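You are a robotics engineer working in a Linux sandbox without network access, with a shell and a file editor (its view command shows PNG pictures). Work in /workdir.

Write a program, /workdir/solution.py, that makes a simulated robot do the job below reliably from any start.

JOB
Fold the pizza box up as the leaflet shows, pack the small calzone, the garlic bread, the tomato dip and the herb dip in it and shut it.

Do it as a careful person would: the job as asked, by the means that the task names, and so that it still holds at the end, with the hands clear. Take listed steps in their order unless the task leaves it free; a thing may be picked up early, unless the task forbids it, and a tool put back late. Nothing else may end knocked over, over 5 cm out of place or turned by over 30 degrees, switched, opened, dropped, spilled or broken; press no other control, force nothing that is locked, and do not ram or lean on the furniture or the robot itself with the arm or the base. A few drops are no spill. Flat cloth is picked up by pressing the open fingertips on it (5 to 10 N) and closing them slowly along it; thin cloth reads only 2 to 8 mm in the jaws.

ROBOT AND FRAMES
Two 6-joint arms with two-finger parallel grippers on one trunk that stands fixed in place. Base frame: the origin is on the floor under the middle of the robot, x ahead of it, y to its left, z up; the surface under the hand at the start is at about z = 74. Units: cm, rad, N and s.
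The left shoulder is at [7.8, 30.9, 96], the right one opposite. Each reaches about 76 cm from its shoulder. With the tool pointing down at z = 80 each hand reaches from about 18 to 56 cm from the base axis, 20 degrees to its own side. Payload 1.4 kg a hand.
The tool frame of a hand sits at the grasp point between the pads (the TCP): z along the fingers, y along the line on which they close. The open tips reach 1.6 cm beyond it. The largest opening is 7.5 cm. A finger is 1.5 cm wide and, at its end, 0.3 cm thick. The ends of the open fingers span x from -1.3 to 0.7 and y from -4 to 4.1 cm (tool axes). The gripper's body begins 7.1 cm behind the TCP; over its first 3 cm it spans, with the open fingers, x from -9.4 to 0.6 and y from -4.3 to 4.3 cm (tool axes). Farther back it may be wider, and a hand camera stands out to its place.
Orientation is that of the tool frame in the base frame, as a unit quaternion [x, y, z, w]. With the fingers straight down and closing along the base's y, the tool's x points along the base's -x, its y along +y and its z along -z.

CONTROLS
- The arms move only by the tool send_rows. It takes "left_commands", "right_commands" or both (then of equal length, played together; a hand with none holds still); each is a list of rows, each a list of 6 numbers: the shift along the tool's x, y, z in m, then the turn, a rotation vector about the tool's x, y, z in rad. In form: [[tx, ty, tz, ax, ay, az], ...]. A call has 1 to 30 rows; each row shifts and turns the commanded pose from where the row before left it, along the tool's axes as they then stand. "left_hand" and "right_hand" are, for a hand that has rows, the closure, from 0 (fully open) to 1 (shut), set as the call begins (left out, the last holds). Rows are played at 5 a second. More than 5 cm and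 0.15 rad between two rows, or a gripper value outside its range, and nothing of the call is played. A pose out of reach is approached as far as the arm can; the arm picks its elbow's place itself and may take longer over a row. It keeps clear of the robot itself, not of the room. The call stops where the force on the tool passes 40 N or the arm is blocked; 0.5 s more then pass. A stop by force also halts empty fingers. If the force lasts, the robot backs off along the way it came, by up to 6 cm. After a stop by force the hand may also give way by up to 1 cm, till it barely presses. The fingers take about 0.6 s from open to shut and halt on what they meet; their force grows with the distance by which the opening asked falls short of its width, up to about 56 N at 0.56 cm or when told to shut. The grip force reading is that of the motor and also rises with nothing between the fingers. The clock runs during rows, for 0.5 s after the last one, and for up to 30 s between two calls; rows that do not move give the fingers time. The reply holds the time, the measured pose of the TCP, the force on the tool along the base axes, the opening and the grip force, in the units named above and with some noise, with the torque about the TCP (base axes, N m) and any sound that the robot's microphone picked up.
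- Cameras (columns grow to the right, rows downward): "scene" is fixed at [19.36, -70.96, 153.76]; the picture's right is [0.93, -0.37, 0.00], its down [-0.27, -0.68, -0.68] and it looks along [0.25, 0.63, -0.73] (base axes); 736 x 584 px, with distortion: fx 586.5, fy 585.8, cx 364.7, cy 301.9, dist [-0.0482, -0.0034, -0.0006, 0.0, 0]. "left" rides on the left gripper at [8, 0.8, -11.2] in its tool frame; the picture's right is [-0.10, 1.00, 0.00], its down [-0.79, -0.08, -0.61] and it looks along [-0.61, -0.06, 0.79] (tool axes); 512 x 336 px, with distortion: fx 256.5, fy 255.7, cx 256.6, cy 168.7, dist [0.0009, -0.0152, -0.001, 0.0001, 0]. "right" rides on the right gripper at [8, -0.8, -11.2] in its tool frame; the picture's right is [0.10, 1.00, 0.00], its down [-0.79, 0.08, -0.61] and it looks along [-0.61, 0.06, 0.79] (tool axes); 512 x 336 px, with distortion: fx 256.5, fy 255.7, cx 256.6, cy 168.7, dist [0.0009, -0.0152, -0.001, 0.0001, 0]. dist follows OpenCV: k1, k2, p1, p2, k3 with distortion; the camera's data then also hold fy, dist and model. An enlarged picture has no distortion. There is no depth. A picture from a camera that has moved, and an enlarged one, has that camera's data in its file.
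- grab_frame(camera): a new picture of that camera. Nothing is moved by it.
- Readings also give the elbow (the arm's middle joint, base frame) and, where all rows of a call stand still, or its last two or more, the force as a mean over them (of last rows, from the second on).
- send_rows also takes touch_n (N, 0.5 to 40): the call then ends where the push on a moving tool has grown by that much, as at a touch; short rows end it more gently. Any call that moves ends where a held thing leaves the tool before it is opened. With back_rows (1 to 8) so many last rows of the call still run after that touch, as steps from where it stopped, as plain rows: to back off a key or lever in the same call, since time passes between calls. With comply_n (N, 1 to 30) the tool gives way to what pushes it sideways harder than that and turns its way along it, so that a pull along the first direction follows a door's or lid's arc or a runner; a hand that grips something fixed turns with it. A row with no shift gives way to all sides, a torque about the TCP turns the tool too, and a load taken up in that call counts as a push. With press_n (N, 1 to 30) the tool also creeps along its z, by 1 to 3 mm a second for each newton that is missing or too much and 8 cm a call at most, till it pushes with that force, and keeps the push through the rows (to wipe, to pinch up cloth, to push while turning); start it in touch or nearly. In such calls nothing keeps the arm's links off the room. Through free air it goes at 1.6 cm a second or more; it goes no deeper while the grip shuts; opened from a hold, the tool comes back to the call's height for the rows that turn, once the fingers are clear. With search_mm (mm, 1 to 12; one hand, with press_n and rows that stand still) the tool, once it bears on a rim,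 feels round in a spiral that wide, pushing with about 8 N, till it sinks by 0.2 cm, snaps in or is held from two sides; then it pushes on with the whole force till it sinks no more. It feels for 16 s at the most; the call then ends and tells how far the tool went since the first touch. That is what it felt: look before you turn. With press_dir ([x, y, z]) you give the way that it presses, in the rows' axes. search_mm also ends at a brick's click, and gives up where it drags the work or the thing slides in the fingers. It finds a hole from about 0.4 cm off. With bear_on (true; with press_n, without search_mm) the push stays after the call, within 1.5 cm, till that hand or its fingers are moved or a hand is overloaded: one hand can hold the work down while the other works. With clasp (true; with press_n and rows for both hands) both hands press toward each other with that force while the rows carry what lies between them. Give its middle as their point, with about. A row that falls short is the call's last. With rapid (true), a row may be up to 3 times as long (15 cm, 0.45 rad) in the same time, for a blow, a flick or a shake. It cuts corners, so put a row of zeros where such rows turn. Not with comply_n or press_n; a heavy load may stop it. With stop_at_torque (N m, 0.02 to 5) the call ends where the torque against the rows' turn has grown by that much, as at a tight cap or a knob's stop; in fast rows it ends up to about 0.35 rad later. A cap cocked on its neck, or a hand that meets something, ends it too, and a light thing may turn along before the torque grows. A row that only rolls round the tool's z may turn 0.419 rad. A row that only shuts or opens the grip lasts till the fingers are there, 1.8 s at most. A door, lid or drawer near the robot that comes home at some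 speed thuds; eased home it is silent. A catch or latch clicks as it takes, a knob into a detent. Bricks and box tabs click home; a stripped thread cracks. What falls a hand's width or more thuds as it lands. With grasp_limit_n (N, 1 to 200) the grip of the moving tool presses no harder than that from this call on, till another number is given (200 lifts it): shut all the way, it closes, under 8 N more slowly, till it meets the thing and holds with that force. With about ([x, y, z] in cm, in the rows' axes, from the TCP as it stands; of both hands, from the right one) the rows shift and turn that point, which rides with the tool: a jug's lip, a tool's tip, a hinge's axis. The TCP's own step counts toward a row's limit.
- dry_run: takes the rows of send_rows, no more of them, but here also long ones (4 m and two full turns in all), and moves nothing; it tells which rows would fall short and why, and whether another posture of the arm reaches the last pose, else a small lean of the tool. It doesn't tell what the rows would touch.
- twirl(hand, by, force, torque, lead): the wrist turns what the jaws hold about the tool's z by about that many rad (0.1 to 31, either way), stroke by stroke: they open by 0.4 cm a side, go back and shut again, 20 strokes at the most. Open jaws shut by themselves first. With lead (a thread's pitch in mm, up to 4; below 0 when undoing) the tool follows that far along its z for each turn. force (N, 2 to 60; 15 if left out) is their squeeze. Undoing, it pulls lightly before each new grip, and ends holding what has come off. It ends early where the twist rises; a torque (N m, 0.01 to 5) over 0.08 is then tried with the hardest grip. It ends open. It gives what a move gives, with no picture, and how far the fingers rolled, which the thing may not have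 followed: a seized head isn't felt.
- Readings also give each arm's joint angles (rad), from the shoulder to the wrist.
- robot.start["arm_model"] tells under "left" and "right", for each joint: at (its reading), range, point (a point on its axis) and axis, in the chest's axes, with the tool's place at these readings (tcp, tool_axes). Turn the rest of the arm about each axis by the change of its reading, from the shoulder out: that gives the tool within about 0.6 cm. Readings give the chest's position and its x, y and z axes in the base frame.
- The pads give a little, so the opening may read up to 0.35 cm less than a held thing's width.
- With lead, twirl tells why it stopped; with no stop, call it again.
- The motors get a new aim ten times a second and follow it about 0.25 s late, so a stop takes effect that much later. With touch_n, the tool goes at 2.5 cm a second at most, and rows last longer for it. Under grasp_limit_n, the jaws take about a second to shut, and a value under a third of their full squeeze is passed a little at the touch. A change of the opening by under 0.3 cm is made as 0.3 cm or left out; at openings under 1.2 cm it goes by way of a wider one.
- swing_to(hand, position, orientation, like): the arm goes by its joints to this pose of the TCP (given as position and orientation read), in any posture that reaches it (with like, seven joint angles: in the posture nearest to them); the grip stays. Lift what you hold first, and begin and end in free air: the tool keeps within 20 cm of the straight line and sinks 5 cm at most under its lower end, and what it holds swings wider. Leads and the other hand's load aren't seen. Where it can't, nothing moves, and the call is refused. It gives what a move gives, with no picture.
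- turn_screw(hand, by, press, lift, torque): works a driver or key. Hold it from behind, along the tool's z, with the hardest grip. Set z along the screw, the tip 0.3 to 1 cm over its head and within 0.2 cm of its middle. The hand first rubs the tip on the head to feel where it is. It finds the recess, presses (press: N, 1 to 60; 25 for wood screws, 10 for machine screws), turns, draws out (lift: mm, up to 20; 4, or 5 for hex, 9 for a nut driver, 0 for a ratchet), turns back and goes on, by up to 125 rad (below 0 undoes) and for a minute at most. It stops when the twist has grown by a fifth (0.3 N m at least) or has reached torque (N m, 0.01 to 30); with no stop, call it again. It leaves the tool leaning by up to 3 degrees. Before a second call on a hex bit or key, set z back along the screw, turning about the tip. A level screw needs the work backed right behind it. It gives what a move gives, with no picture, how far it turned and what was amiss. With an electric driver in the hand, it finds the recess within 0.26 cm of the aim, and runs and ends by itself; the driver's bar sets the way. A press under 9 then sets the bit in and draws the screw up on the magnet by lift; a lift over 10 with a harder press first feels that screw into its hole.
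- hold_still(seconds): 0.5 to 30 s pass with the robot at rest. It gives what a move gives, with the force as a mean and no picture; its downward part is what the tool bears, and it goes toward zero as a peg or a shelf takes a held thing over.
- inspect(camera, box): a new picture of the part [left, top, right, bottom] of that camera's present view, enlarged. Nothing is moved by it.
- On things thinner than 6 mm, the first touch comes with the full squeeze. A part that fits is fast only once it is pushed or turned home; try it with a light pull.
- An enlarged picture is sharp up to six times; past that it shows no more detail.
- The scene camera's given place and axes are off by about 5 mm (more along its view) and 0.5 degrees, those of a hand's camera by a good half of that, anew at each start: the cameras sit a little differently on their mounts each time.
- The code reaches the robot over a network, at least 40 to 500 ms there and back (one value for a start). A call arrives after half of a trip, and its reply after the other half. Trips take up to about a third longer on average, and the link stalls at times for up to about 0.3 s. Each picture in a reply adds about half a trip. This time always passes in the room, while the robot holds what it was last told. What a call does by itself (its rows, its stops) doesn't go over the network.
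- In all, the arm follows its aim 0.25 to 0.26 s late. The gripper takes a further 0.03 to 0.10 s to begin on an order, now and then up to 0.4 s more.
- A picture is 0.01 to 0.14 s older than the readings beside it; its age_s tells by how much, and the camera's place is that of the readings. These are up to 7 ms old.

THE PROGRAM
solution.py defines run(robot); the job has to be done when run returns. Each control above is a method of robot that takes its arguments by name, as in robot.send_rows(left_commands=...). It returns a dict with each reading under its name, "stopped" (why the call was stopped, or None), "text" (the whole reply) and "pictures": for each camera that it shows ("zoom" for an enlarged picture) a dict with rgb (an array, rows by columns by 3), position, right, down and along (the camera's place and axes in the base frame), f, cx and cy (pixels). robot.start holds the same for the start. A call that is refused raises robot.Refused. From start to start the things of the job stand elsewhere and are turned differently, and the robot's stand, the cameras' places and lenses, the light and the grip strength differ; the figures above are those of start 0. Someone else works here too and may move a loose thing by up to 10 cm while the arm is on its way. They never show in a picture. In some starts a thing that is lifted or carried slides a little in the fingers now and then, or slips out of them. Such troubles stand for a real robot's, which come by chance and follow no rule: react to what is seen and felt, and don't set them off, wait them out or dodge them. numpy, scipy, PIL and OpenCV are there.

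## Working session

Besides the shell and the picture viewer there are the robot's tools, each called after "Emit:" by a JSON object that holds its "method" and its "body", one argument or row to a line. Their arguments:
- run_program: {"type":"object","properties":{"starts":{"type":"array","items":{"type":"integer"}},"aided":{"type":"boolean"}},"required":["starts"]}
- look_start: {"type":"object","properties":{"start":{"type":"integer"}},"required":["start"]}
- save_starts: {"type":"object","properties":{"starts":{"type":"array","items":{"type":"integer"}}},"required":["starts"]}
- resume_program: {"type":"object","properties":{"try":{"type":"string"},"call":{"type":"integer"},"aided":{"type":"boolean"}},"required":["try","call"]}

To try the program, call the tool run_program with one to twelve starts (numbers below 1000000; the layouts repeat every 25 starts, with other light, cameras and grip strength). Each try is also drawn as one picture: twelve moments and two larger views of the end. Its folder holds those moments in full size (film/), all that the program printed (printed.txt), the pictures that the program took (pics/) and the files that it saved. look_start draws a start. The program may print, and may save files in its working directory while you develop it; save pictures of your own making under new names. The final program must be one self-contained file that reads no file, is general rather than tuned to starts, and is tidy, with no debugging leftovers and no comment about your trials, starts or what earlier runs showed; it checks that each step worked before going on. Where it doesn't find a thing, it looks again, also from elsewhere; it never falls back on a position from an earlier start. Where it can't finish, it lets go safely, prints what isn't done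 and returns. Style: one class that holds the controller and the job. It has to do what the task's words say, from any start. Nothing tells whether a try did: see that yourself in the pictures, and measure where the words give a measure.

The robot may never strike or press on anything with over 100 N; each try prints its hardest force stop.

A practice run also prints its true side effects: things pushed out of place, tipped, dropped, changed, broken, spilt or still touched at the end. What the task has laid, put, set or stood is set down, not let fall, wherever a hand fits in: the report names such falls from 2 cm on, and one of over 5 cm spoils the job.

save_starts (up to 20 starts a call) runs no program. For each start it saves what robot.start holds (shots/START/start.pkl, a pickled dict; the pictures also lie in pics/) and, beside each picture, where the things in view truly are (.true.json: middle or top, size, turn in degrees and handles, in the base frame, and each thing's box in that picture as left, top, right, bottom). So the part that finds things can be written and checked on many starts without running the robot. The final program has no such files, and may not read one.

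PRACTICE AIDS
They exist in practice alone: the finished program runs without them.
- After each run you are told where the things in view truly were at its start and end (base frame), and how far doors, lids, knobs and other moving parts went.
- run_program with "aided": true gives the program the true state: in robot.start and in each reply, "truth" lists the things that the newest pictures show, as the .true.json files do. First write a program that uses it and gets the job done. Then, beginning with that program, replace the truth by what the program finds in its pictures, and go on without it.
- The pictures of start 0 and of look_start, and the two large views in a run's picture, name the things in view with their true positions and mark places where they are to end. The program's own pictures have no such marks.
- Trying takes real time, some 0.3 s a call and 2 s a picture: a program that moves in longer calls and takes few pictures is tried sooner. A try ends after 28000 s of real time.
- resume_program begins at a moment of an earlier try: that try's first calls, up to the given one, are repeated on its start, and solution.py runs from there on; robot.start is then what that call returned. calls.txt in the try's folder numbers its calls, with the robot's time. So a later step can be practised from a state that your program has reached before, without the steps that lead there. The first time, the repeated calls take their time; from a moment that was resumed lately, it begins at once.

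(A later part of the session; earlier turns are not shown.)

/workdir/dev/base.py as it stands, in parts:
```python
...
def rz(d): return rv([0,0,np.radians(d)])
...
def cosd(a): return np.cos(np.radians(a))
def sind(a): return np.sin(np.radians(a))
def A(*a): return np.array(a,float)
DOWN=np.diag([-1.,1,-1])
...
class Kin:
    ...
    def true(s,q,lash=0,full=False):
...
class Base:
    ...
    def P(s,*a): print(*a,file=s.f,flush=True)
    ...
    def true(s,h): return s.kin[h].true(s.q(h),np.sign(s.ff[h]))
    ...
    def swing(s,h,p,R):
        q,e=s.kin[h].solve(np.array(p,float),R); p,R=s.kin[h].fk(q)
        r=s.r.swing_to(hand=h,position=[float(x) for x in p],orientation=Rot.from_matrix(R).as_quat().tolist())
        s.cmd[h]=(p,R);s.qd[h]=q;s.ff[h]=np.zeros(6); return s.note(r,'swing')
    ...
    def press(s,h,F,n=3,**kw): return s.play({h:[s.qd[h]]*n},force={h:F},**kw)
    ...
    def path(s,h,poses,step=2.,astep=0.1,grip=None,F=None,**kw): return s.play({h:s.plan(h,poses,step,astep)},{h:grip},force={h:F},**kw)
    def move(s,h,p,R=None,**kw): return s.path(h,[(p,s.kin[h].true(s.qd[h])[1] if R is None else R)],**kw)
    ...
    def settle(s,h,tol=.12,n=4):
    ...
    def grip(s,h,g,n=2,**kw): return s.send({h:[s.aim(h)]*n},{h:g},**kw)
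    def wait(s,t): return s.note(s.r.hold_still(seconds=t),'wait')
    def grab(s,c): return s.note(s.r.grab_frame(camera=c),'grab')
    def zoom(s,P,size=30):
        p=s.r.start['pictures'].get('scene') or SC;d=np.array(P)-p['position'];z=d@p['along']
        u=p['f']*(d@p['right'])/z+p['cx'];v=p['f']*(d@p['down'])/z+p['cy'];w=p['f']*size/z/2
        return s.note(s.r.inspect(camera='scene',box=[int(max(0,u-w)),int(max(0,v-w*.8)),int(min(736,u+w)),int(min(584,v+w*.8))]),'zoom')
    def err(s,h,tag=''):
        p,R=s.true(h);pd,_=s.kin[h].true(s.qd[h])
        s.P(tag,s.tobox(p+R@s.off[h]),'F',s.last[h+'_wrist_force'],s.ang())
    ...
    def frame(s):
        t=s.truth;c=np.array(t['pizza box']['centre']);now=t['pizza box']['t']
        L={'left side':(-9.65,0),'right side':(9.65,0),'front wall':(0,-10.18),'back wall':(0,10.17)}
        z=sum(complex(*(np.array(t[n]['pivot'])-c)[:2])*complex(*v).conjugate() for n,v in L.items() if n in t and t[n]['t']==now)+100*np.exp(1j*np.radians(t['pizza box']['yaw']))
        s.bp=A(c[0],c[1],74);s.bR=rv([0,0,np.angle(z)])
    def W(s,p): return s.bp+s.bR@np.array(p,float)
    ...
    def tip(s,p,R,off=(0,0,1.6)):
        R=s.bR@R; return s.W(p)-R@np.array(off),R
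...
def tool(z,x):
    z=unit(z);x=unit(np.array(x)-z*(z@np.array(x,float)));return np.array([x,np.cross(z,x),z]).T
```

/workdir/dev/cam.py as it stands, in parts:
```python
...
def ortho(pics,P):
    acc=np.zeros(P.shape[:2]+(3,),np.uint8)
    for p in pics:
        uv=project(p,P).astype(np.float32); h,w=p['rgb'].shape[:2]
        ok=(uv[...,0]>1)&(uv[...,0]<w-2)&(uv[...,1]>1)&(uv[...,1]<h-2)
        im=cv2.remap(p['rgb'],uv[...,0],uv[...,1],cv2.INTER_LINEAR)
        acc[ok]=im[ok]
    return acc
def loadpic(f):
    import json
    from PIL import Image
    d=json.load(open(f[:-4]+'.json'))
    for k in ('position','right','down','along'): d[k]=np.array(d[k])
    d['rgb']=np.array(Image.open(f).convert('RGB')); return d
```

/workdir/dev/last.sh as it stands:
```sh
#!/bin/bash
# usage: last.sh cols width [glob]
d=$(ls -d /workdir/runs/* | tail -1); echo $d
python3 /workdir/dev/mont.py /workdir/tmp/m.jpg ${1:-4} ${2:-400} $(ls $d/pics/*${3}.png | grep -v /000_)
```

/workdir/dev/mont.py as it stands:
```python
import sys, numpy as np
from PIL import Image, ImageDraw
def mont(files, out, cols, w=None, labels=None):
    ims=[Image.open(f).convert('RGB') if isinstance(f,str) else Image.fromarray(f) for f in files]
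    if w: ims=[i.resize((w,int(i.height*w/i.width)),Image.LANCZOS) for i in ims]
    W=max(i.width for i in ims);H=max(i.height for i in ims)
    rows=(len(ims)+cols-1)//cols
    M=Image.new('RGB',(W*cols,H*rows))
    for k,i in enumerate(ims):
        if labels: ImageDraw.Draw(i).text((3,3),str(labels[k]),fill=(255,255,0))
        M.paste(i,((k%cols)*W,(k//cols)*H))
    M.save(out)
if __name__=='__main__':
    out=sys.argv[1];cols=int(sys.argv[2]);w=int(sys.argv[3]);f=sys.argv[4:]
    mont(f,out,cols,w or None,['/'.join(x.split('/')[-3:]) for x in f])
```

```bash
cd /workdir && cat > dev/e2.py <<'E'
U=A(0,0,1)
SC=dict(position=A(19.36,-70.96,153.76),right=A(.93,-.37,0),down=A(-.27,-.68,-.68),along=A(.25,.63,-.73),f=586.5,cx=364.7,cy=301.9)
def main(b):
    b.grab('scene');b.wait(.5);b.frame()
    h='right';d=A(0,1,0);H=A(0,-10.18,.135)
    off=b.off[h]=A(0,-3.9,1.6)
    def at(a,r,tilt=None):
        tilt=np.clip(100-a,-10,55) if tilt is None else tilt
        R=tool(d*sind(tilt)-U*cosd(tilt),[-1,0,0])
        return b.tip(H+r*(-d*cosd(a)+U*sind(a))-.135*(d*sind(a)+U*cosd(a)),R,off)
    b.swing(h,*at(30,14,45))
    b.path(h,[at(6,12),at(8,9)],step=1);b.err(h,'under')
    b.path(h,[at(a,9) for a in (20,30,40,50)]+[at(50,4)],step=1);b.err(h,'a50')
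    a0=50
    for a,t in ((60,0),(60,10),(90,0),(90,0),(90,20),(110,0),(125,0)):
        b.path(h,[at(x,4) for x in np.linspace(a0,a,5)],step=1); b.err(h,'a%d'%a)
        if t: b.wait(t);b.err(h,'held')
        a0=a-45
        b.path(h,[at(x,4 if x>40 else 9) for x in np.linspace(a,a0,5)],step=1); b.err(h,' back')
        b.wait(10);b.err(h,' wait')
    b.zoom(b.W(H),40)
E
cat dev/base.py dev/cal_0.py dev/e2.py > solution.py
```

```text
(no output)
```

Emit:
{"method": "resume_program", "body": {
  "try": "013_start0",
  "call": 60,
  "aided": true
}}

```text
start 0: the program ran to its end; ended at 223 s after 44 calls; force stops 0; side effects: pz box is still touched; pz box roll is still touched; picture: runs/014_start0/film.png
truly, at the start (base frame, cm): pizza box middle [47.5, -14.2, 74.1], turned -1.0 degrees; small calzone middle [54.0, 33.8, 76.5], turned 142.0 degrees; pizza box inside top [47.5, -14.0, 74.3], turned -1.0 degrees; garlic bread middle [43.7, 42.0, 76.2], turned 142.0 degrees; tomato dip middle [33.7, -41.8, 75.5], turned -107.0 degrees; herb dip middle [56.1, -43.2, 75.5], turned 125.0 degrees; serving board middle [49.4, 37.6, 74.5], turned 52.0 degrees; pizza box left side middle [35.4, -13.9, 74.1], turned to 0.0 degrees (shut 90.0, open 0.0); pizza box left front ear middle [35.1, -26.7, 74.1], turned to -0.0 degrees (shut 90.0, open 0.0); pizza box left back ear middle [35.7, -1.3, 74.1], turned to 0.0 degrees (shut 90.0, open 0.0); pizza box lid flap middle [48.4, 22.2, 74.1], turned to 0.0 degrees (shut 90.0, open 0.0); pizza box front wall middle [47.2, -26.8, 74.1], turned to -0.0 degrees (shut 90.0, open 0.0); pizza box back wall middle [47.8, -1.6, 74.1], turned to -0.0 degrees (shut 90.0, open 0.0); pizza box wall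 top middle [47.1, -29.6, 74.1], turned to -0.0 degrees (shut 90.0, open 0.0); pizza box inner wall middle [47.1, -32.4, 74.1], turned to 0.0 degrees (shut 90.0, open 0.0); pizza box left lid wing middle [37.0, 11.1, 74.1], turned to 0.0 degrees (shut 90.0, open 0.0)
truly, at the end (base frame, cm): pizza box middle [47.5, -14.1, 74.1], turned -1.0 degrees; small calzone middle [54.0, 33.8, 76.5], turned 142.0 degrees; pizza box inside top [47.5, -14.0, 74.3], turned -1.0 degrees; garlic bread middle [43.7, 42.0, 76.2], turned 142.0 degrees; tomato dip middle [33.7, -41.8, 75.5], turned -107.0 degrees; herb dip middle [53.0, -38.2, 75.5], turned 109.0 degrees; pizza box wall top middle [47.2, -26.2, 79.1], turned to 1.3 degrees (shut 90.0, open 0.0); pizza box inner wall middle [47.2, -27.1, 81.6], turned to 1.3 degrees (shut 90.0, open 0.0); pizza box front wall middle [47.3, -25.2, 76.5], turned to 68.8 degrees (shut 90.0, open 0.0); pizza box back wall middle [47.8, -1.5, 74.1], turned to 0.0 degrees (shut 90.0, open 0.0); pizza box left side middle [35.4, -13.9, 74.2], turned to 0.0 degrees (shut 90.0, open 0.0); pizza box right side middle [59.6, -14.4, 74.2], turned to 0.0 degrees (shut 90.0, open 0.0); pizza box left front ear middle [35.1, -26.6, 74.2], turned to -0.0 degrees (shut 90.0, open 0.0); pizza box left back ear middle [35.7, -1.3, 74.2], turned to 0.0 degrees (shut 90.0, open 0.0); pizza box right front ear middle [59.3, -27.1, 74.2], turned to -0.0 degrees (shut 90.0, open 0.0); pizza box right back ear middle [59.8, -1.8, 74.2], turned to 0.0 degrees (shut 90.0, open 0.0)
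truly, parts that move: pizza box left side turns from 90 (shut) to 0 (open) degrees: 0 at the start, 0 to 0 on the way, 0 at the end; pizza box left front ear turns from 90 (shut) to 0 (open) degrees: -0 at the start, -0 to -0 on the way, -0 at the end; pizza box left back ear turns from 90 (shut) to 0 (open) degrees: 0 at the start, 0 to 0 on the way, 0 at the end; pizza box lid flap turns from 90 (shut) to 0 (open) degrees: 0 at the start, 0 to 0 on the way, 0 at the end; pizza box front wall turns from 90 (shut) to 0 (open) degrees: -0 at the start, -0 to 102 on the way, 68.8 at the end; pizza box back wall turns from 90 (shut) to 0 (open) degrees: -0 at the start, -0 to -0 on the way, 0 at the end; pizza box wall top turns from 90 (shut) to 0 (open) degrees: -0 at the start, -0 to 10.6 on the way, 1.3 at the end; pizza box inner wall turns from 90 (shut) to 0 (open) degrees: 0 at the start, 0 to 9.4 on the way, 1.3 at the end
```

```bash
cd /workdir && d=$(ls -d runs/* | tail -1); cat $d/log.txt; tail -3 $d/calls.txt; dev/last.sh 4 500
```

```text
IK short right 3.5609022032916786 [-0.34  1.28  0.84  1.46  0.69 -0.55]
under [ -0.21 -19.21   1.37] F [3.1, -2.1, -0.1] fw=13.6 box [47.5, -14.2, 74.1] -1 0
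a50 [  0.02 -13.87   2.66] F [0.5, -1.6, 1.1] iw=1.7 wt=3.1 fw=35.4
a60 [ -0.29 -13.16   2.4 ] F [3.2, -2.7, -2.4] iw=2.1 wt=3.4 fw=41.7
 back [  0.45 -18.89   2.1 ] F [-2.9, 1.5, 0.2] iw=1.4 wt=1.4 fw=19.0
 wait [  0.52 -18.91   2.12] F [-3.3, 2.7, 0.3] iw=1.4 wt=1.4 fw=19.0
a60 [ -0.57 -13.19   2.69] F [2.4, -2.4, -1.3] iw=1.5 wt=2.4 fw=43.4
held [ -0.5  -13.15   2.66] F [2.6, -3.2, -1.7] iw=1.7 wt=2.7 fw=43.2
 back [  0.13 -18.83   2.44] F [-2.4, 2.0, 1.2] iw=1.4 wt=1.4 fw=22.4
 wait [  0.13 -18.84   2.44] F [-3.0, 1.5, 1.0] iw=1.4 wt=1.4 fw=22.4
a90 [ -0.5  -11.2    3.89] F [-3.9, -2.4, -1.0] iw=1.4 wt=2.7 fw=75.6
 back [  0.21 -13.48   2.49] F [-3.4, 1.1, 0.0] iw=1.4 wt=1.4 fw=36.9
 wait [  0.17 -13.38   2.64] F [-3.0, 1.5, -0.3] iw=1.4 wt=1.4 fw=39.6
a90 [ -0.7  -10.93   3.79] F [-4.6, -1.8, -1.4] iw=1.4 wt=1.4 fw=78.2
 back [  0.17 -13.3    2.46] F [-3.2, 1.1, 0.8] iw=1.4 wt=1.4 fw=38.8
 wait [  0.1  -13.28   2.58] F [-2.5, 1.5, -1.1] iw=1.4 wt=1.4 fw=40.2
a90 [ -0.76 -10.85   3.78] F [-3.6, -1.7, -0.8] iw=1.4 wt=1.4 fw=79.4
held [ -0.68 -11.03   3.82] F [-3.6, -2.4, -0.9] iw=1.4 wt=1.4 fw=77.6
 back [  0.22 -13.29   2.67] F [-3.2, 1.8, 0.2] iw=1.4 wt=1.4 fw=42.7
 wait [  0.16 -13.19   2.77] F [-2.3, 1.2, 0.5] iw=1.4 wt=1.4 fw=42.7
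a110 [-0.63 -9.76  3.97] F [-5.0, -3.1, -1.0] iw=1.4 wt=1.4 fw=97.4 box [47.5, -14.1, 74.1] -1 0
 back [ -0.17 -12.5    3.51] F [-3.2, 0.1, 0.5] iw=1.3 wt=1.4 fw=55.8
 wait [ -0.19 -12.44   3.57] F [-2.2, -1.0, 0.3] iw=1.3 wt=1.4 fw=57.4
a125 [-0.29 -9.25  4.08] F [-4.0, -3.4, 0.5] iw=1.3 wt=1.3 fw=102.0
 back [ -0.34 -11.69   3.54] F [3.7, -1.6, -0.6] iw=1.3 wt=1.3 fw=67.7
 wait [ -0.32 -11.52   3.58] F [3.4, -1.4, -0.5] iw=1.3 wt=1.3 fw=68.8
102 211.8 s send_rows
103 222.4 s hold_still
104 222.6 s inspect
/workdir/runs/014_start0
```

View /workdir/runs/014_start0/film.png

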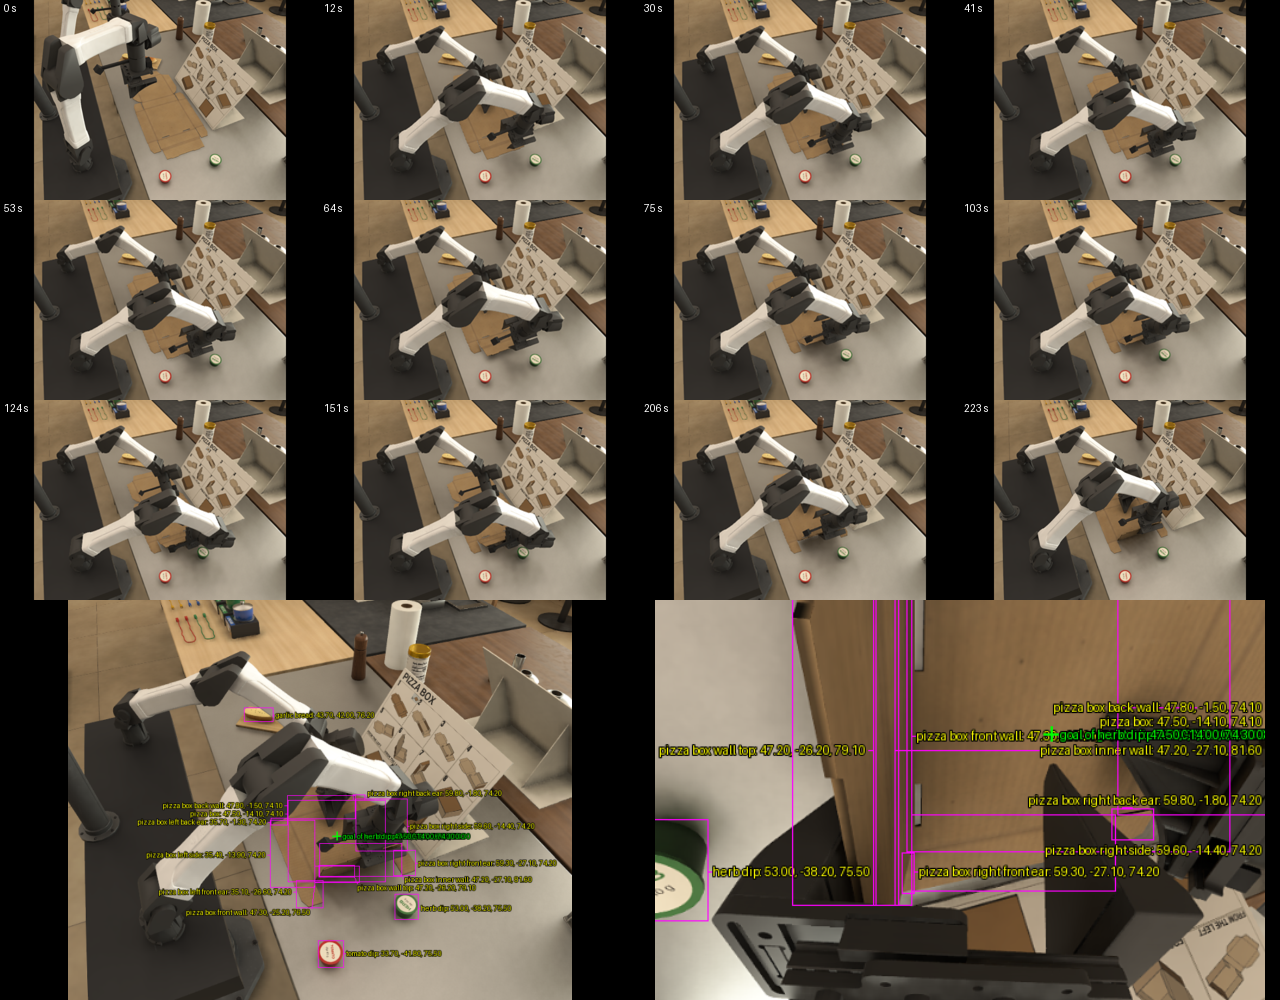

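```bash
cd /workdir && cat > dev/e2.py <<'E'
U=A(0,0,1)
SC=dict(position=A(19.36,-70.96,153.76),right=A(.93,-.37,0),down=A(-.27,-.68,-.68),along=A(.25,.63,-.73),f=586.5,cx=364.7,cy=301.9)
def main(b):
    b.grab('right');b.wait(.5);b.frame()
    h='right';d=A(0,1,0);H=A(0,-10.18,.135)
    off=b.off[h]=A(0,-3.9,1.6)
    def at(a,r,tilt=None):
        tilt=np.clip(85-a,0,40) if tilt is None else tilt
        R=tool(d*sind(tilt)-U*cosd(tilt),[-1,0,0])
        return b.tip(H+r*(-d*cosd(a)+U*sind(a))-.135*(d*sind(a)+U*cosd(a)),R,off)
    b.swing(h,*at(60,6))
    b.path(h,[at(50,9),at(15,9)],step=1);b.err(h,'free')
    b.wait(20);b.err(h,' wait')
    for a,t in ((100,0),(100,30),(120,0),(140,0),(160,0),(160,20),(175,0)):
        b.path(h,[at(x,np.interp(x,[30,70],[9,4])) for x in np.linspace(15,a,9)],step=1.5)
        b.press(h,3*(d*sind(a)+U*cosd(a))); b.err(h,'a%d'%a)
        if t: b.wait(t);b.err(h,'held')
        b.path(h,[at(x,np.interp(x,[30,70],[9,4])) for x in np.linspace(a,15,9)],step=1.5,F=[0,0,0]); b.err(h,' back')
        b.wait(10);b.err(h,' wait')
    b.zoom(b.W(H),40)
E
cat dev/base.py dev/cal_0.py dev/e2.py > solution.py
```

```text
(no output)
```

Emit:
{"method": "resume_program", "body": {
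  "try": "014_start0",
  "call": 103,
  "aided": true
}}

```text
start 0: the program ran to its end; ended at 442 s after 51 calls; force stops 0; side effects: pz box is still touched; pz box inner is still touched; picture: runs/015_start0/film.png
truly, at the start (base frame, cm): pizza box middle [47.5, -14.2, 74.1], turned -1.0 degrees; small calzone middle [54.0, 33.8, 76.5], turned 142.0 degrees; pizza box inside top [47.5, -14.0, 74.3], turned -1.0 degrees; garlic bread middle [43.7, 42.0, 76.2], turned 142.0 degrees; tomato dip middle [33.7, -41.8, 75.5], turned -107.0 degrees; herb dip middle [56.1, -43.2, 75.5], turned 125.0 degrees; serving board middle [49.4, 37.6, 74.5], turned 52.0 degrees; pizza box left side middle [35.4, -13.9, 74.1], turned to 0.0 degrees (shut 90.0, open 0.0); pizza box left front ear middle [35.1, -26.7, 74.1], turned to -0.0 degrees (shut 90.0, open 0.0); pizza box left back ear middle [35.7, -1.3, 74.1], turned to 0.0 degrees (shut 90.0, open 0.0); pizza box lid flap middle [48.4, 22.2, 74.1], turned to 0.0 degrees (shut 90.0, open 0.0); pizza box front wall middle [47.2, -26.8, 74.1], turned to -0.0 degrees (shut 90.0, open 0.0); pizza box back wall middle [47.8, -1.6, 74.1], turned to -0.0 degrees (shut 90.0, open 0.0); pizza box wall top middle [47.1, -29.6, 74.1], turned to -0.0 degrees (shut 90.0, open 0.0); pizza box inner wall middle [47.1, -32.4, 74.1], turned to 0.0 degrees (shut 90.0, open 0.0); pizza box left lid wing middle [37.0, 11.1, 74.1], turned to 0.0 degrees (shut 90.0, open 0.0)
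truly, at the end (base frame, cm): pizza box middle [47.5, -14.1, 74.1], turned -1.0 degrees; small calzone middle [54.0, 33.8, 76.5], turned 142.0 degrees; pizza box inside top [47.5, -14.0, 74.3], turned -1.0 degrees; garlic bread middle [43.7, 42.0, 76.2], turned 142.0 degrees; tomato dip middle [33.7, -41.8, 75.5], turned -107.0 degrees; herb dip middle [53.0, -38.2, 75.5], turned 109.0 degrees; pizza box inner wall middle [47.2, -28.3, 81.1], turned to -0.3 degrees (shut 90.0, open 0.0); pizza box wall top middle [47.2, -26.9, 78.7], turned to -0.5 degrees (shut 90.0, open 0.0); pizza box front wall middle [47.2, -25.5, 76.3], turned to 60.0 degrees (shut 90.0, open 0.0); pizza box back wall middle [47.7, -1.5, 74.1], turned to 0.0 degrees (shut 90.0, open 0.0); pizza box left side middle [35.4, -13.9, 74.1], turned to 0.0 degrees (shut 90.0, open 0.0); pizza box right side middle [59.6, -14.4, 74.1], turned to 0.0 degrees (shut 90.0, open 0.0); pizza box right front ear middle [59.3, -27.1, 74.2], turned to -0.0 degrees (shut 90.0, open 0.0); pizza box left back ear middle [35.6, -1.3, 74.2], turned to 0.0 degrees (shut 90.0, open 0.0); pizza box left front ear middle [35.1, -26.6, 74.2], turned to -0.0 degrees (shut 90.0, open 0.0); pizza box right back ear middle [59.8, -1.8, 74.2], turned to 0.0 degrees (shut 90.0, open 0.0)
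truly, parts that move: pizza box left side turns from 90 (shut) to 0 (open) degrees: 0 at the start, 0 to 0 on the way, 0 at the end; pizza box left front ear turns from 90 (shut) to 0 (open) degrees: -0 at the start, -0 to -0 on the way, -0 at the end; pizza box left back ear turns from 90 (shut) to 0 (open) degrees: 0 at the start, 0 to 0 on the way, 0 at the end; pizza box lid flap turns from 90 (shut) to 0 (open) degrees: 0 at the start, 0 to 0 on the way, 0 at the end; pizza box front wall turns from 90 (shut) to 0 (open) degrees: -0 at the start, -0 to 140.6 on the way, 60 at the end; pizza box back wall turns from 90 (shut) to 0 (open) degrees: -0 at the start, -0 to -0 on the way, 0 at the end; pizza box wall top turns from 90 (shut) to 0 (open) degrees: -0 at the start, -0.5 to 3.4 on the way, -0.5 at the end; pizza box inner wall turns from 90 (shut) to 0 (open) degrees: 0 at the start, -0.3 to 2.2 on the way, -0.3 at the end
```

```bash
cd /workdir && d=$(ls -d runs/* | tail -1); cat $d/log.txt; tail -3 $d/calls.txt; dev/last.sh 4 500
```

```text
free [  0.07 -18.93   2.37] F [-3.5, 2.0, 0.7] wt=1.3 iw=1.3 fw=53.4 box [47.5, -14.1, 74.1] -1 0
 wait [  0.14 -19.02   2.4 ] F [-3.1, 1.7, 0.4] wt=1.3 iw=1.3 fw=53.4
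a100 [-0.23 -9.95  4.25] F [-2.1, -2.6, 1.1] wt=1.3 iw=1.3 fw=93.0
 back [  0.27 -18.78   2.7 ] F [-2.4, 1.3, 0.7] wt=1.3 iw=1.3 fw=53.4
 wait [  0.29 -18.79   2.6 ] F [-2.1, 1.1, 0.8] wt=1.3 iw=1.3 fw=53.4
a100 [-0.45 -9.96  4.15] F [-2.9, -3.4, 0.2] wt=1.3 iw=1.3 fw=92.6
held [-0.44 -9.93  4.14] F [-3.1, -3.3, 0.5] wt=1.3 iw=1.3 fw=92.8
 back [  0.05 -18.77   2.41] F [-1.7, 0.4, 0.0] wt=1.3 iw=1.3 fw=53.4
 wait [  0.28 -18.89   2.3 ] F [-2.1, 0.9, 0.6] wt=1.3 iw=1.3 fw=53.4
a120 [-0.36 -9.16  4.  ] F [-3.9, -4.0, 3.1] wt=1.3 iw=1.3 fw=103.4
 back [ -0.23 -19.18   2.13] F [-2.8, 1.4, 0.8] wt=1.3 iw=1.3 fw=56.1
 wait [ -0.1  -19.23   2.12] F [-2.8, 0.6, 0.2] wt=1.3 iw=1.3 fw=56.1
a140 [-0.02 -7.86  3.15] F [-3.9, -4.0, 3.2] wt=1.3 iw=1.3 fw=126.1
 back [  0.23 -19.04   2.48] F [-2.1, 0.7, 0.4] wt=1.0 iw=1.0 fw=61.0
 wait [  0.28 -19.06   2.48] F [-2.2, 1.8, 0.6] wt=1.0 iw=1.0 fw=60.9
a160 [-0.14 -7.14  2.63] F [-2.9, -2.2, 6.0] wt=1.0 iw=1.0 fw=139.2
 back [  0.36 -19.06   2.25] F [-2.4, 1.8, 0.4] fw=60.6
 wait [  0.35 -19.06   2.2 ] F [-2.2, 0.9, -0.6] fw=60.6
a160 [-0.04 -7.05  2.69] F [-3.1, -2.7, 6.2] fw=139.8
held [-0.04 -7.05  2.69] F [-3.3, -1.9, 6.7] fw=139.8
 back [  0.38 -19.12   2.17] F [-2.9, 1.1, 0.1] fw=60.8
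 wait [  0.39 -19.17   2.14] F [-2.9, 1.8, 0.5] fw=60.7
a175 [ 0.   -7.17  2.42] F [-4.2, -2.2, 11.8] fw=140.6
 back [  0.74 -19.4    2.23] F [-3.4, 1.0, 1.1] fw=60.0
 wait [  0.75 -19.41   2.23] F [-2.1, 2.6, 1.0] fw=60.0
152 431.3 s send_rows
153 442.0 s hold_still
154 442.1 s inspect
/workdir/runs/015_start0
```

```bash
cd /workdir && cat > dev/e2.py <<'E'
U=A(0,0,1)
SC=dict(position=A(19.36,-70.96,153.76),right=A(.93,-.37,0),down=A(-.27,-.68,-.68),along=A(.25,.63,-.73),f=586.5,cx=364.7,cy=301.9)
def main(b):
    b.grab('right');b.wait(.5);b.frame()
    h='right';d=A(0,1,0);H=A(0,-10.18,.135)
    off=b.off[h]=A(0,0,1.6)
    R0=DOWN
    def at(a,r,tilt=None,n=.5):
        tilt=np.clip(85-a,0,40) if tilt is None else tilt
        R=tool(d*sind(tilt)-U*cosd(tilt),[-1,0,0])
        return b.tip(H+r*(-d*cosd(a)+U*sind(a))-n*(d*sind(a)+U*cosd(a)),R,off)
    b.swing(h,*at(70,13));b.grab('right');b.wait(2);b.err(h,'free')
    b.wait(30);b.err(h,' wait')
    for a in(160,160):
        b.path(h,[at(45,13),at(45,4.5,50)],grip=1)
        b.path(h,[at(x,4,np.clip(110-x,0,50)) for x in np.linspace(50,a,9)],step=1.5)
        b.press(h,4*(d*sind(a)+U*cosd(a))); b.err(h,'a%d'%a)
        b.path(h,[at(x,4,np.clip(110-x,0,50)) for x in np.linspace(a,60,9)]+[at(60,13)],step=1.5,F=[0,0,0]); b.err(h,' back')
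        b.wait(10);b.err(h,' wait')
    # handle
    b.path(h,[at(76,13,n=0),at(76,7,n=0)],grip=.3);b.grip(h,1,4);b.err(h,'grip');b.P(b.last['right_grip_width'])
    b.swing('left',[35,20,95],DOWN);b.err(h,'left off')
    p,R=b.kin[h].true(b.qd[h])
    for z in (2,4,6,8):
        b.move(h,p+z*U,R,step=.7);b.settle(h);b.grab('scene');b.err(h,'lift %d'%z)
        b.P([ (n,b.truth[n]['centre']) for n in('left side','right side','left front ear','left back ear')])
    b.move(h,p,R,step=1);b.err(h,'down')
    b.move(h,p+A(-7,0,0),R,step=.7);b.grab('scene');b.err(h,'drag')
    b.move(h,p+A(-7,0,0),rz(20)@R,astep=.03);b.grab('scene');b.err(h,'turn')
    b.move(h,p+A(-2,0,0),rz(40)@R,astep=.03);b.grab('scene');b.err(h,'turn')
E
cat dev/base.py dev/cal_0.py dev/e2.py > solution.py
```

```text
(no output)
```

Emit:
{"method": "resume_program", "body": {
  "try": "015_start0",
  "call": 153,
  "aided": true
}}

```text
start 0: the program ran to its end; ended at 560 s after 54 calls; force stops 0; side effects: pz box inner is still touched; pz box left dust is still touched; picture: runs/016_start0/film.png
truly, at the start (base frame, cm): pizza box middle [47.5, -14.2, 74.1], turned -1.0 degrees; small calzone middle [54.0, 33.8, 76.5], turned 142.0 degrees; pizza box inside top [47.5, -14.0, 74.3], turned -1.0 degrees; garlic bread middle [43.7, 42.0, 76.2], turned 142.0 degrees; tomato dip middle [33.7, -41.8, 75.5], turned -107.0 degrees; herb dip middle [56.1, -43.2, 75.5], turned 125.0 degrees; serving board middle [49.4, 37.6, 74.5], turned 52.0 degrees; pizza box left side middle [35.4, -13.9, 74.1], turned to 0.0 degrees (shut 90.0, open 0.0); pizza box left front ear middle [35.1, -26.7, 74.1], turned to -0.0 degrees (shut 90.0, open 0.0); pizza box left back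 ear middle [35.7, -1.3, 74.1], turned to 0.0 degrees (shut 90.0, open 0.0); pizza box lid flap middle [48.4, 22.2, 74.1], turned to 0.0 degrees (shut 90.0, open 0.0); pizza box front wall middle [47.2, -26.8, 74.1], turned to -0.0 degrees (shut 90.0, open 0.0); pizza box back wall middle [47.8, -1.6, 74.1], turned to -0.0 degrees (shut 90.0, open 0.0); pizza box wall top middle [47.1, -29.6, 74.1], turned to -0.0 degrees (shut 90.0, open 0.0); pizza box inner wall middle [47.1, -32.4, 74.1], turned to 0.0 degrees (shut 90.0, open 0.0); pizza box left lid wing middle [37.0, 11.1, 74.1], turned to 0.0 degrees (shut 90.0, open 0.0)
truly, at the end (base frame, cm): pizza box middle [38.4, -16.9, 74.3], turned 37.0 degrees; small calzone middle [54.0, 33.8, 76.5], turned 142.0 degrees; pizza box inside top [38.3, -16.7, 74.4], turned 37.0 degrees; garlic bread middle [43.7, 42.0, 76.2], turned 142.0 degrees; tomato dip middle [33.7, -41.8, 75.5], turned -107.0 degrees; herb dip middle [53.0, -38.2, 75.5], turned 109.0 degrees; pizza box inner wall middle [45.3, -26.1, 82.2], turned to 0.7 degrees (shut 90.0, open 0.0); pizza box wall top middle [45.1, -25.8, 79.5], turned to 0.6 degrees (shut 90.0, open 0.0); pizza box front wall middle [44.8, -25.3, 76.7], turned to 79.3 degrees (shut 90.0, open 0.0); pizza box left front ear middle [36.5, -34.3, 74.2], turned to 0.0 degrees (shut 90.0, open 0.0); pizza box right front ear middle [55.8, -19.7, 74.4], turned to 0.0 degrees (shut 90.0, open 0.0); pizza box left side middle [28.8, -24.2, 74.2], turned to 0.6 degrees (shut 90.0, open 0.0); pizza box right side middle [48.1, -9.6, 74.4], turned to 0.0 degrees (shut 90.0, open 0.0); pizza box right lid wing middle [32.2, 9.9, 74.3], turned to 0.0 degrees (shut 90.0, open 0.0);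 pizza box back wall middle [30.8, -6.8, 74.2], turned to -0.5 degrees (shut 90.0, open 0.0); pizza box right back ear middle [40.5, 0.5, 74.5], turned to 1.3 degrees (shut 90.0, open 0.0)
truly, parts that move: pizza box left side turns from 90 (shut) to 0 (open) degrees: 0 at the start, 0 to 0.6 on the way, 0.6 at the end; pizza box left front ear turns from 90 (shut) to 0 (open) degrees: -0 at the start, -0 to -0 on the way, 0 at the end; pizza box left back ear turns from 90 (shut) to 0 (open) degrees: 0 at the start, 0 to 1.2 on the way, 1.2 at the end; pizza box lid flap turns from 90 (shut) to 0 (open) degrees: 0 at the start, 0 to 0 on the way, 0 at the end; pizza box front wall turns from 90 (shut) to 0 (open) degrees: -0 at the start, -0 to 140.6 on the way, 79.3 at the end; pizza box back wall turns from 90 (shut) to 0 (open) degrees: -0 at the start, -0.5 to 2.1 on the way, -0.5 at the end; pizza box wall top turns from 90 (shut) to 0 (open) degrees: -0 at the start, -0.5 to 4 on the way, 0.6 at the end; pizza box inner wall turns from 90 (shut) to 0 (open) degrees: 0 at the start, -0.3 to 4.2 on the way, 0.7 at the end
```

```bash
cd /workdir && d=$(ls -d runs/* | tail -1); cat $d/log.txt; tail -3 $d/calls.txt; dev/last.sh 4 400 scene
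```

```text
free [  0.9  -14.64  12.25] F [1.9, 0.2, 0.6] fw=66.0 box [47.5, -14.1, 74.1] -1 0
 wait [  0.9  -14.64  12.25] F [1.7, -0.4, 0.6] fw=66.0
a160 [ 0.26 -7.13  2.71] F [-3.7, -2.5, 7.4] fw=139.9
 back [  0.2  -16.92  11.09] F [1.0, -0.5, -0.8] fw=83.3
 wait [  0.05 -17.12  11.07] F [0.4, -0.8, -1.5] fw=83.3
a160 [ 0.17 -7.09  2.66] F [-2.8, -3.4, 6.5] fw=139.7
 back [  0.23 -16.99  11.05] F [0.3, -0.5, -1.8] fw=83.3
 wait [ -0.07 -17.15  11.03] F [0.0, -0.4, -2.1] fw=83.3
grip [ -0.   -11.67   6.72] F [1.3, -1.9, 4.1] iw=3.6 wt=3.4 fw=73.3
0.2
left off [ -0.09 -11.6    6.71] F [-2.1, -0.4, 8.1] iw=4.2 wt=4.0 fw=71.8 box [47.4, -13.8, 74.2] -1 0
lift 2 [ -0.04 -11.81   9.08] F [-3.0, 0.6, -0.1] iw=0.8 wt=0.8 fw=74.8 bw=1.8 l=1.9 box [47.8, -14.7, 75.6] -1 5
[('left side', [35.6, -14.4, 75.4]), ('right side', [59.9, -15.0, 75.7]), ('left front ear', [35.3, -27.1, 76.4]), ('left back ear', [36.0, -1.9, 74.4])]
lift 4 [  0.   -11.81  10.95] F [-0.2, 0.9, 0.9] fw=73.1 bw=2.0 l=2.2 box [47.6, -14.9, 77.0] -1 7
[('left side', [35.5, -14.6, 76.8]), ('right side', [59.7, -15.2, 77.1]), ('left front ear', [35.2, -27.3, 78.3]), ('left back ear', [36.0, -1.9, 74.4])]
lift 6 [ -0.08 -11.81  12.96] F [-2.7, 0.0, -0.4] fw=71.6 bw=2.1 l=2.2 box [47.6, -15.1, 78.6] -1 9
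[('left side', [35.5, -14.8, 78.4]), ('right side', [59.7, -15.3, 78.7]), ('left front ear', [35.2, -27.4, 80.5]), ('left back ear', [36.0, -1.9, 74.4])]
lift 8 [ -0.08 -11.84  14.92] F [1.0, 0.5, -2.2] fw=69.3 bw=2.1 l=2.1 box [47.6, -15.2, 80.3] -1 12
[('left side', [35.5, -15.0, 80.1]), ('right side', [59.7, -15.4, 80.4]), ('left front ear', [35.3, -27.4, 82.7]), ('left back ear', [36.0, -1.9, 74.4])]
down [ -0.19 -11.89   7.01] F [-0.3, -0.3, 0.4] fw=80.8 box [47.3, -15.0, 74.2] -1 0
drag [ -7.12 -11.96   6.92] F [1.9, -0.4, -0.4] fw=80.5 box [40.6, -14.8, 74.2] -2 0
turn [ -7.09 -11.89   7.  ] F [-3.0, 0.8, -0.4] fw=79.6 box [36.9, -15.1, 74.2] 18 1
turn [ -2.2  -11.83   7.01] F [-3.2, -0.5, -0.9] iw=0.7 wt=0.6 fw=79.3 ls=0.6 lbe=1.2 rbe=1.3 box [38.4, -16.9, 74.3] 37 1
205 556.7 s dry_run
206 559.8 s send_rows
207 560.0 s grab_frame
/workdir/runs/016_start0
```

```bash
cd /workdir
python3 - <<'E'
import sys,json,glob,numpy as np,cv2
sys.path.insert(0,'dev')
from cam import *; from mont import mont
ims=[]
for s in range(25):
    p=loadpic(f'shots/{s}/pics/000_scene.png')
    xs=np.arange(100,5,-.45);ys=np.arange(72,-72,-.45)
    P=np.stack(list(np.meshgrid(xs,ys,indexing='ij'))+[np.full((len(xs),len(ys)),74.)],-1)
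    im=ortho([p],P)
    for y in(30,-30): cv2.circle(im,(int((72-y)/.45),int((100-6)/.45)),int(52/.45),(0,255,255),1)
    cv2.line(im,(0,int((100-16.7)/.45)),(400,int((100-16.7)/.45)),(255,0,0),1)
    ims.append(im)
mont(ims,'tmp/m.jpg',5,None,list(range(25)))
print(json.load(open('dev/poses.json')))
E
```

```text
{'0': [47.5, -14.2, -0.023976099161612825], '1': [37.4, -19.0, 0.10096460175399066], '2': [39.2, -12.5, 0.42347391307972143], '3': [33.2, -4.2, 0.0029479124746464975], '4': [40.2, -16.0, -0.12220229717255424], '5': [38.5, 6.8, -0.0560810758729286], '6': [31.5, -8.5, -0.02697383615976895], '7': [43.0, -11.2, 0.3376108741724057], '8': [46.2, 8.3, -0.2734390832031104], '9': [44.6, -3.1, 0.42505998722393895], '10': [45.8, -5.3, -0.23444991497645593], '11': [41.2, 2.2, -0.2181669986079869], '12': [47.7, -13.2, 0.2414920026360938], '13': [42.6, -7.0, -0.10932164610209508], '14': [39.1, -3.2, 0.6546443298942243], '15': [48.3, -2.3, 0.2716922643264559], '16': [53.2, 2.7, 0.416486790000409], '17': [40.8, -0.7, 0.5442654845717226], '18': [37.8, -19.1, -0.1267410128500145], '19': [50.5, -18.0, 0.09445281909746049], '20': [48.6, -20.6, 0.1377305335385106], '21': [39.2, 6.5, 0.0880624739894483], '22': [48.7, 4.6, 2.4793546449397947], '23': [46.5, -8.4, -0.16284387122235916], '24': [43.3, 0.0, 0.16246956383419509]}
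```

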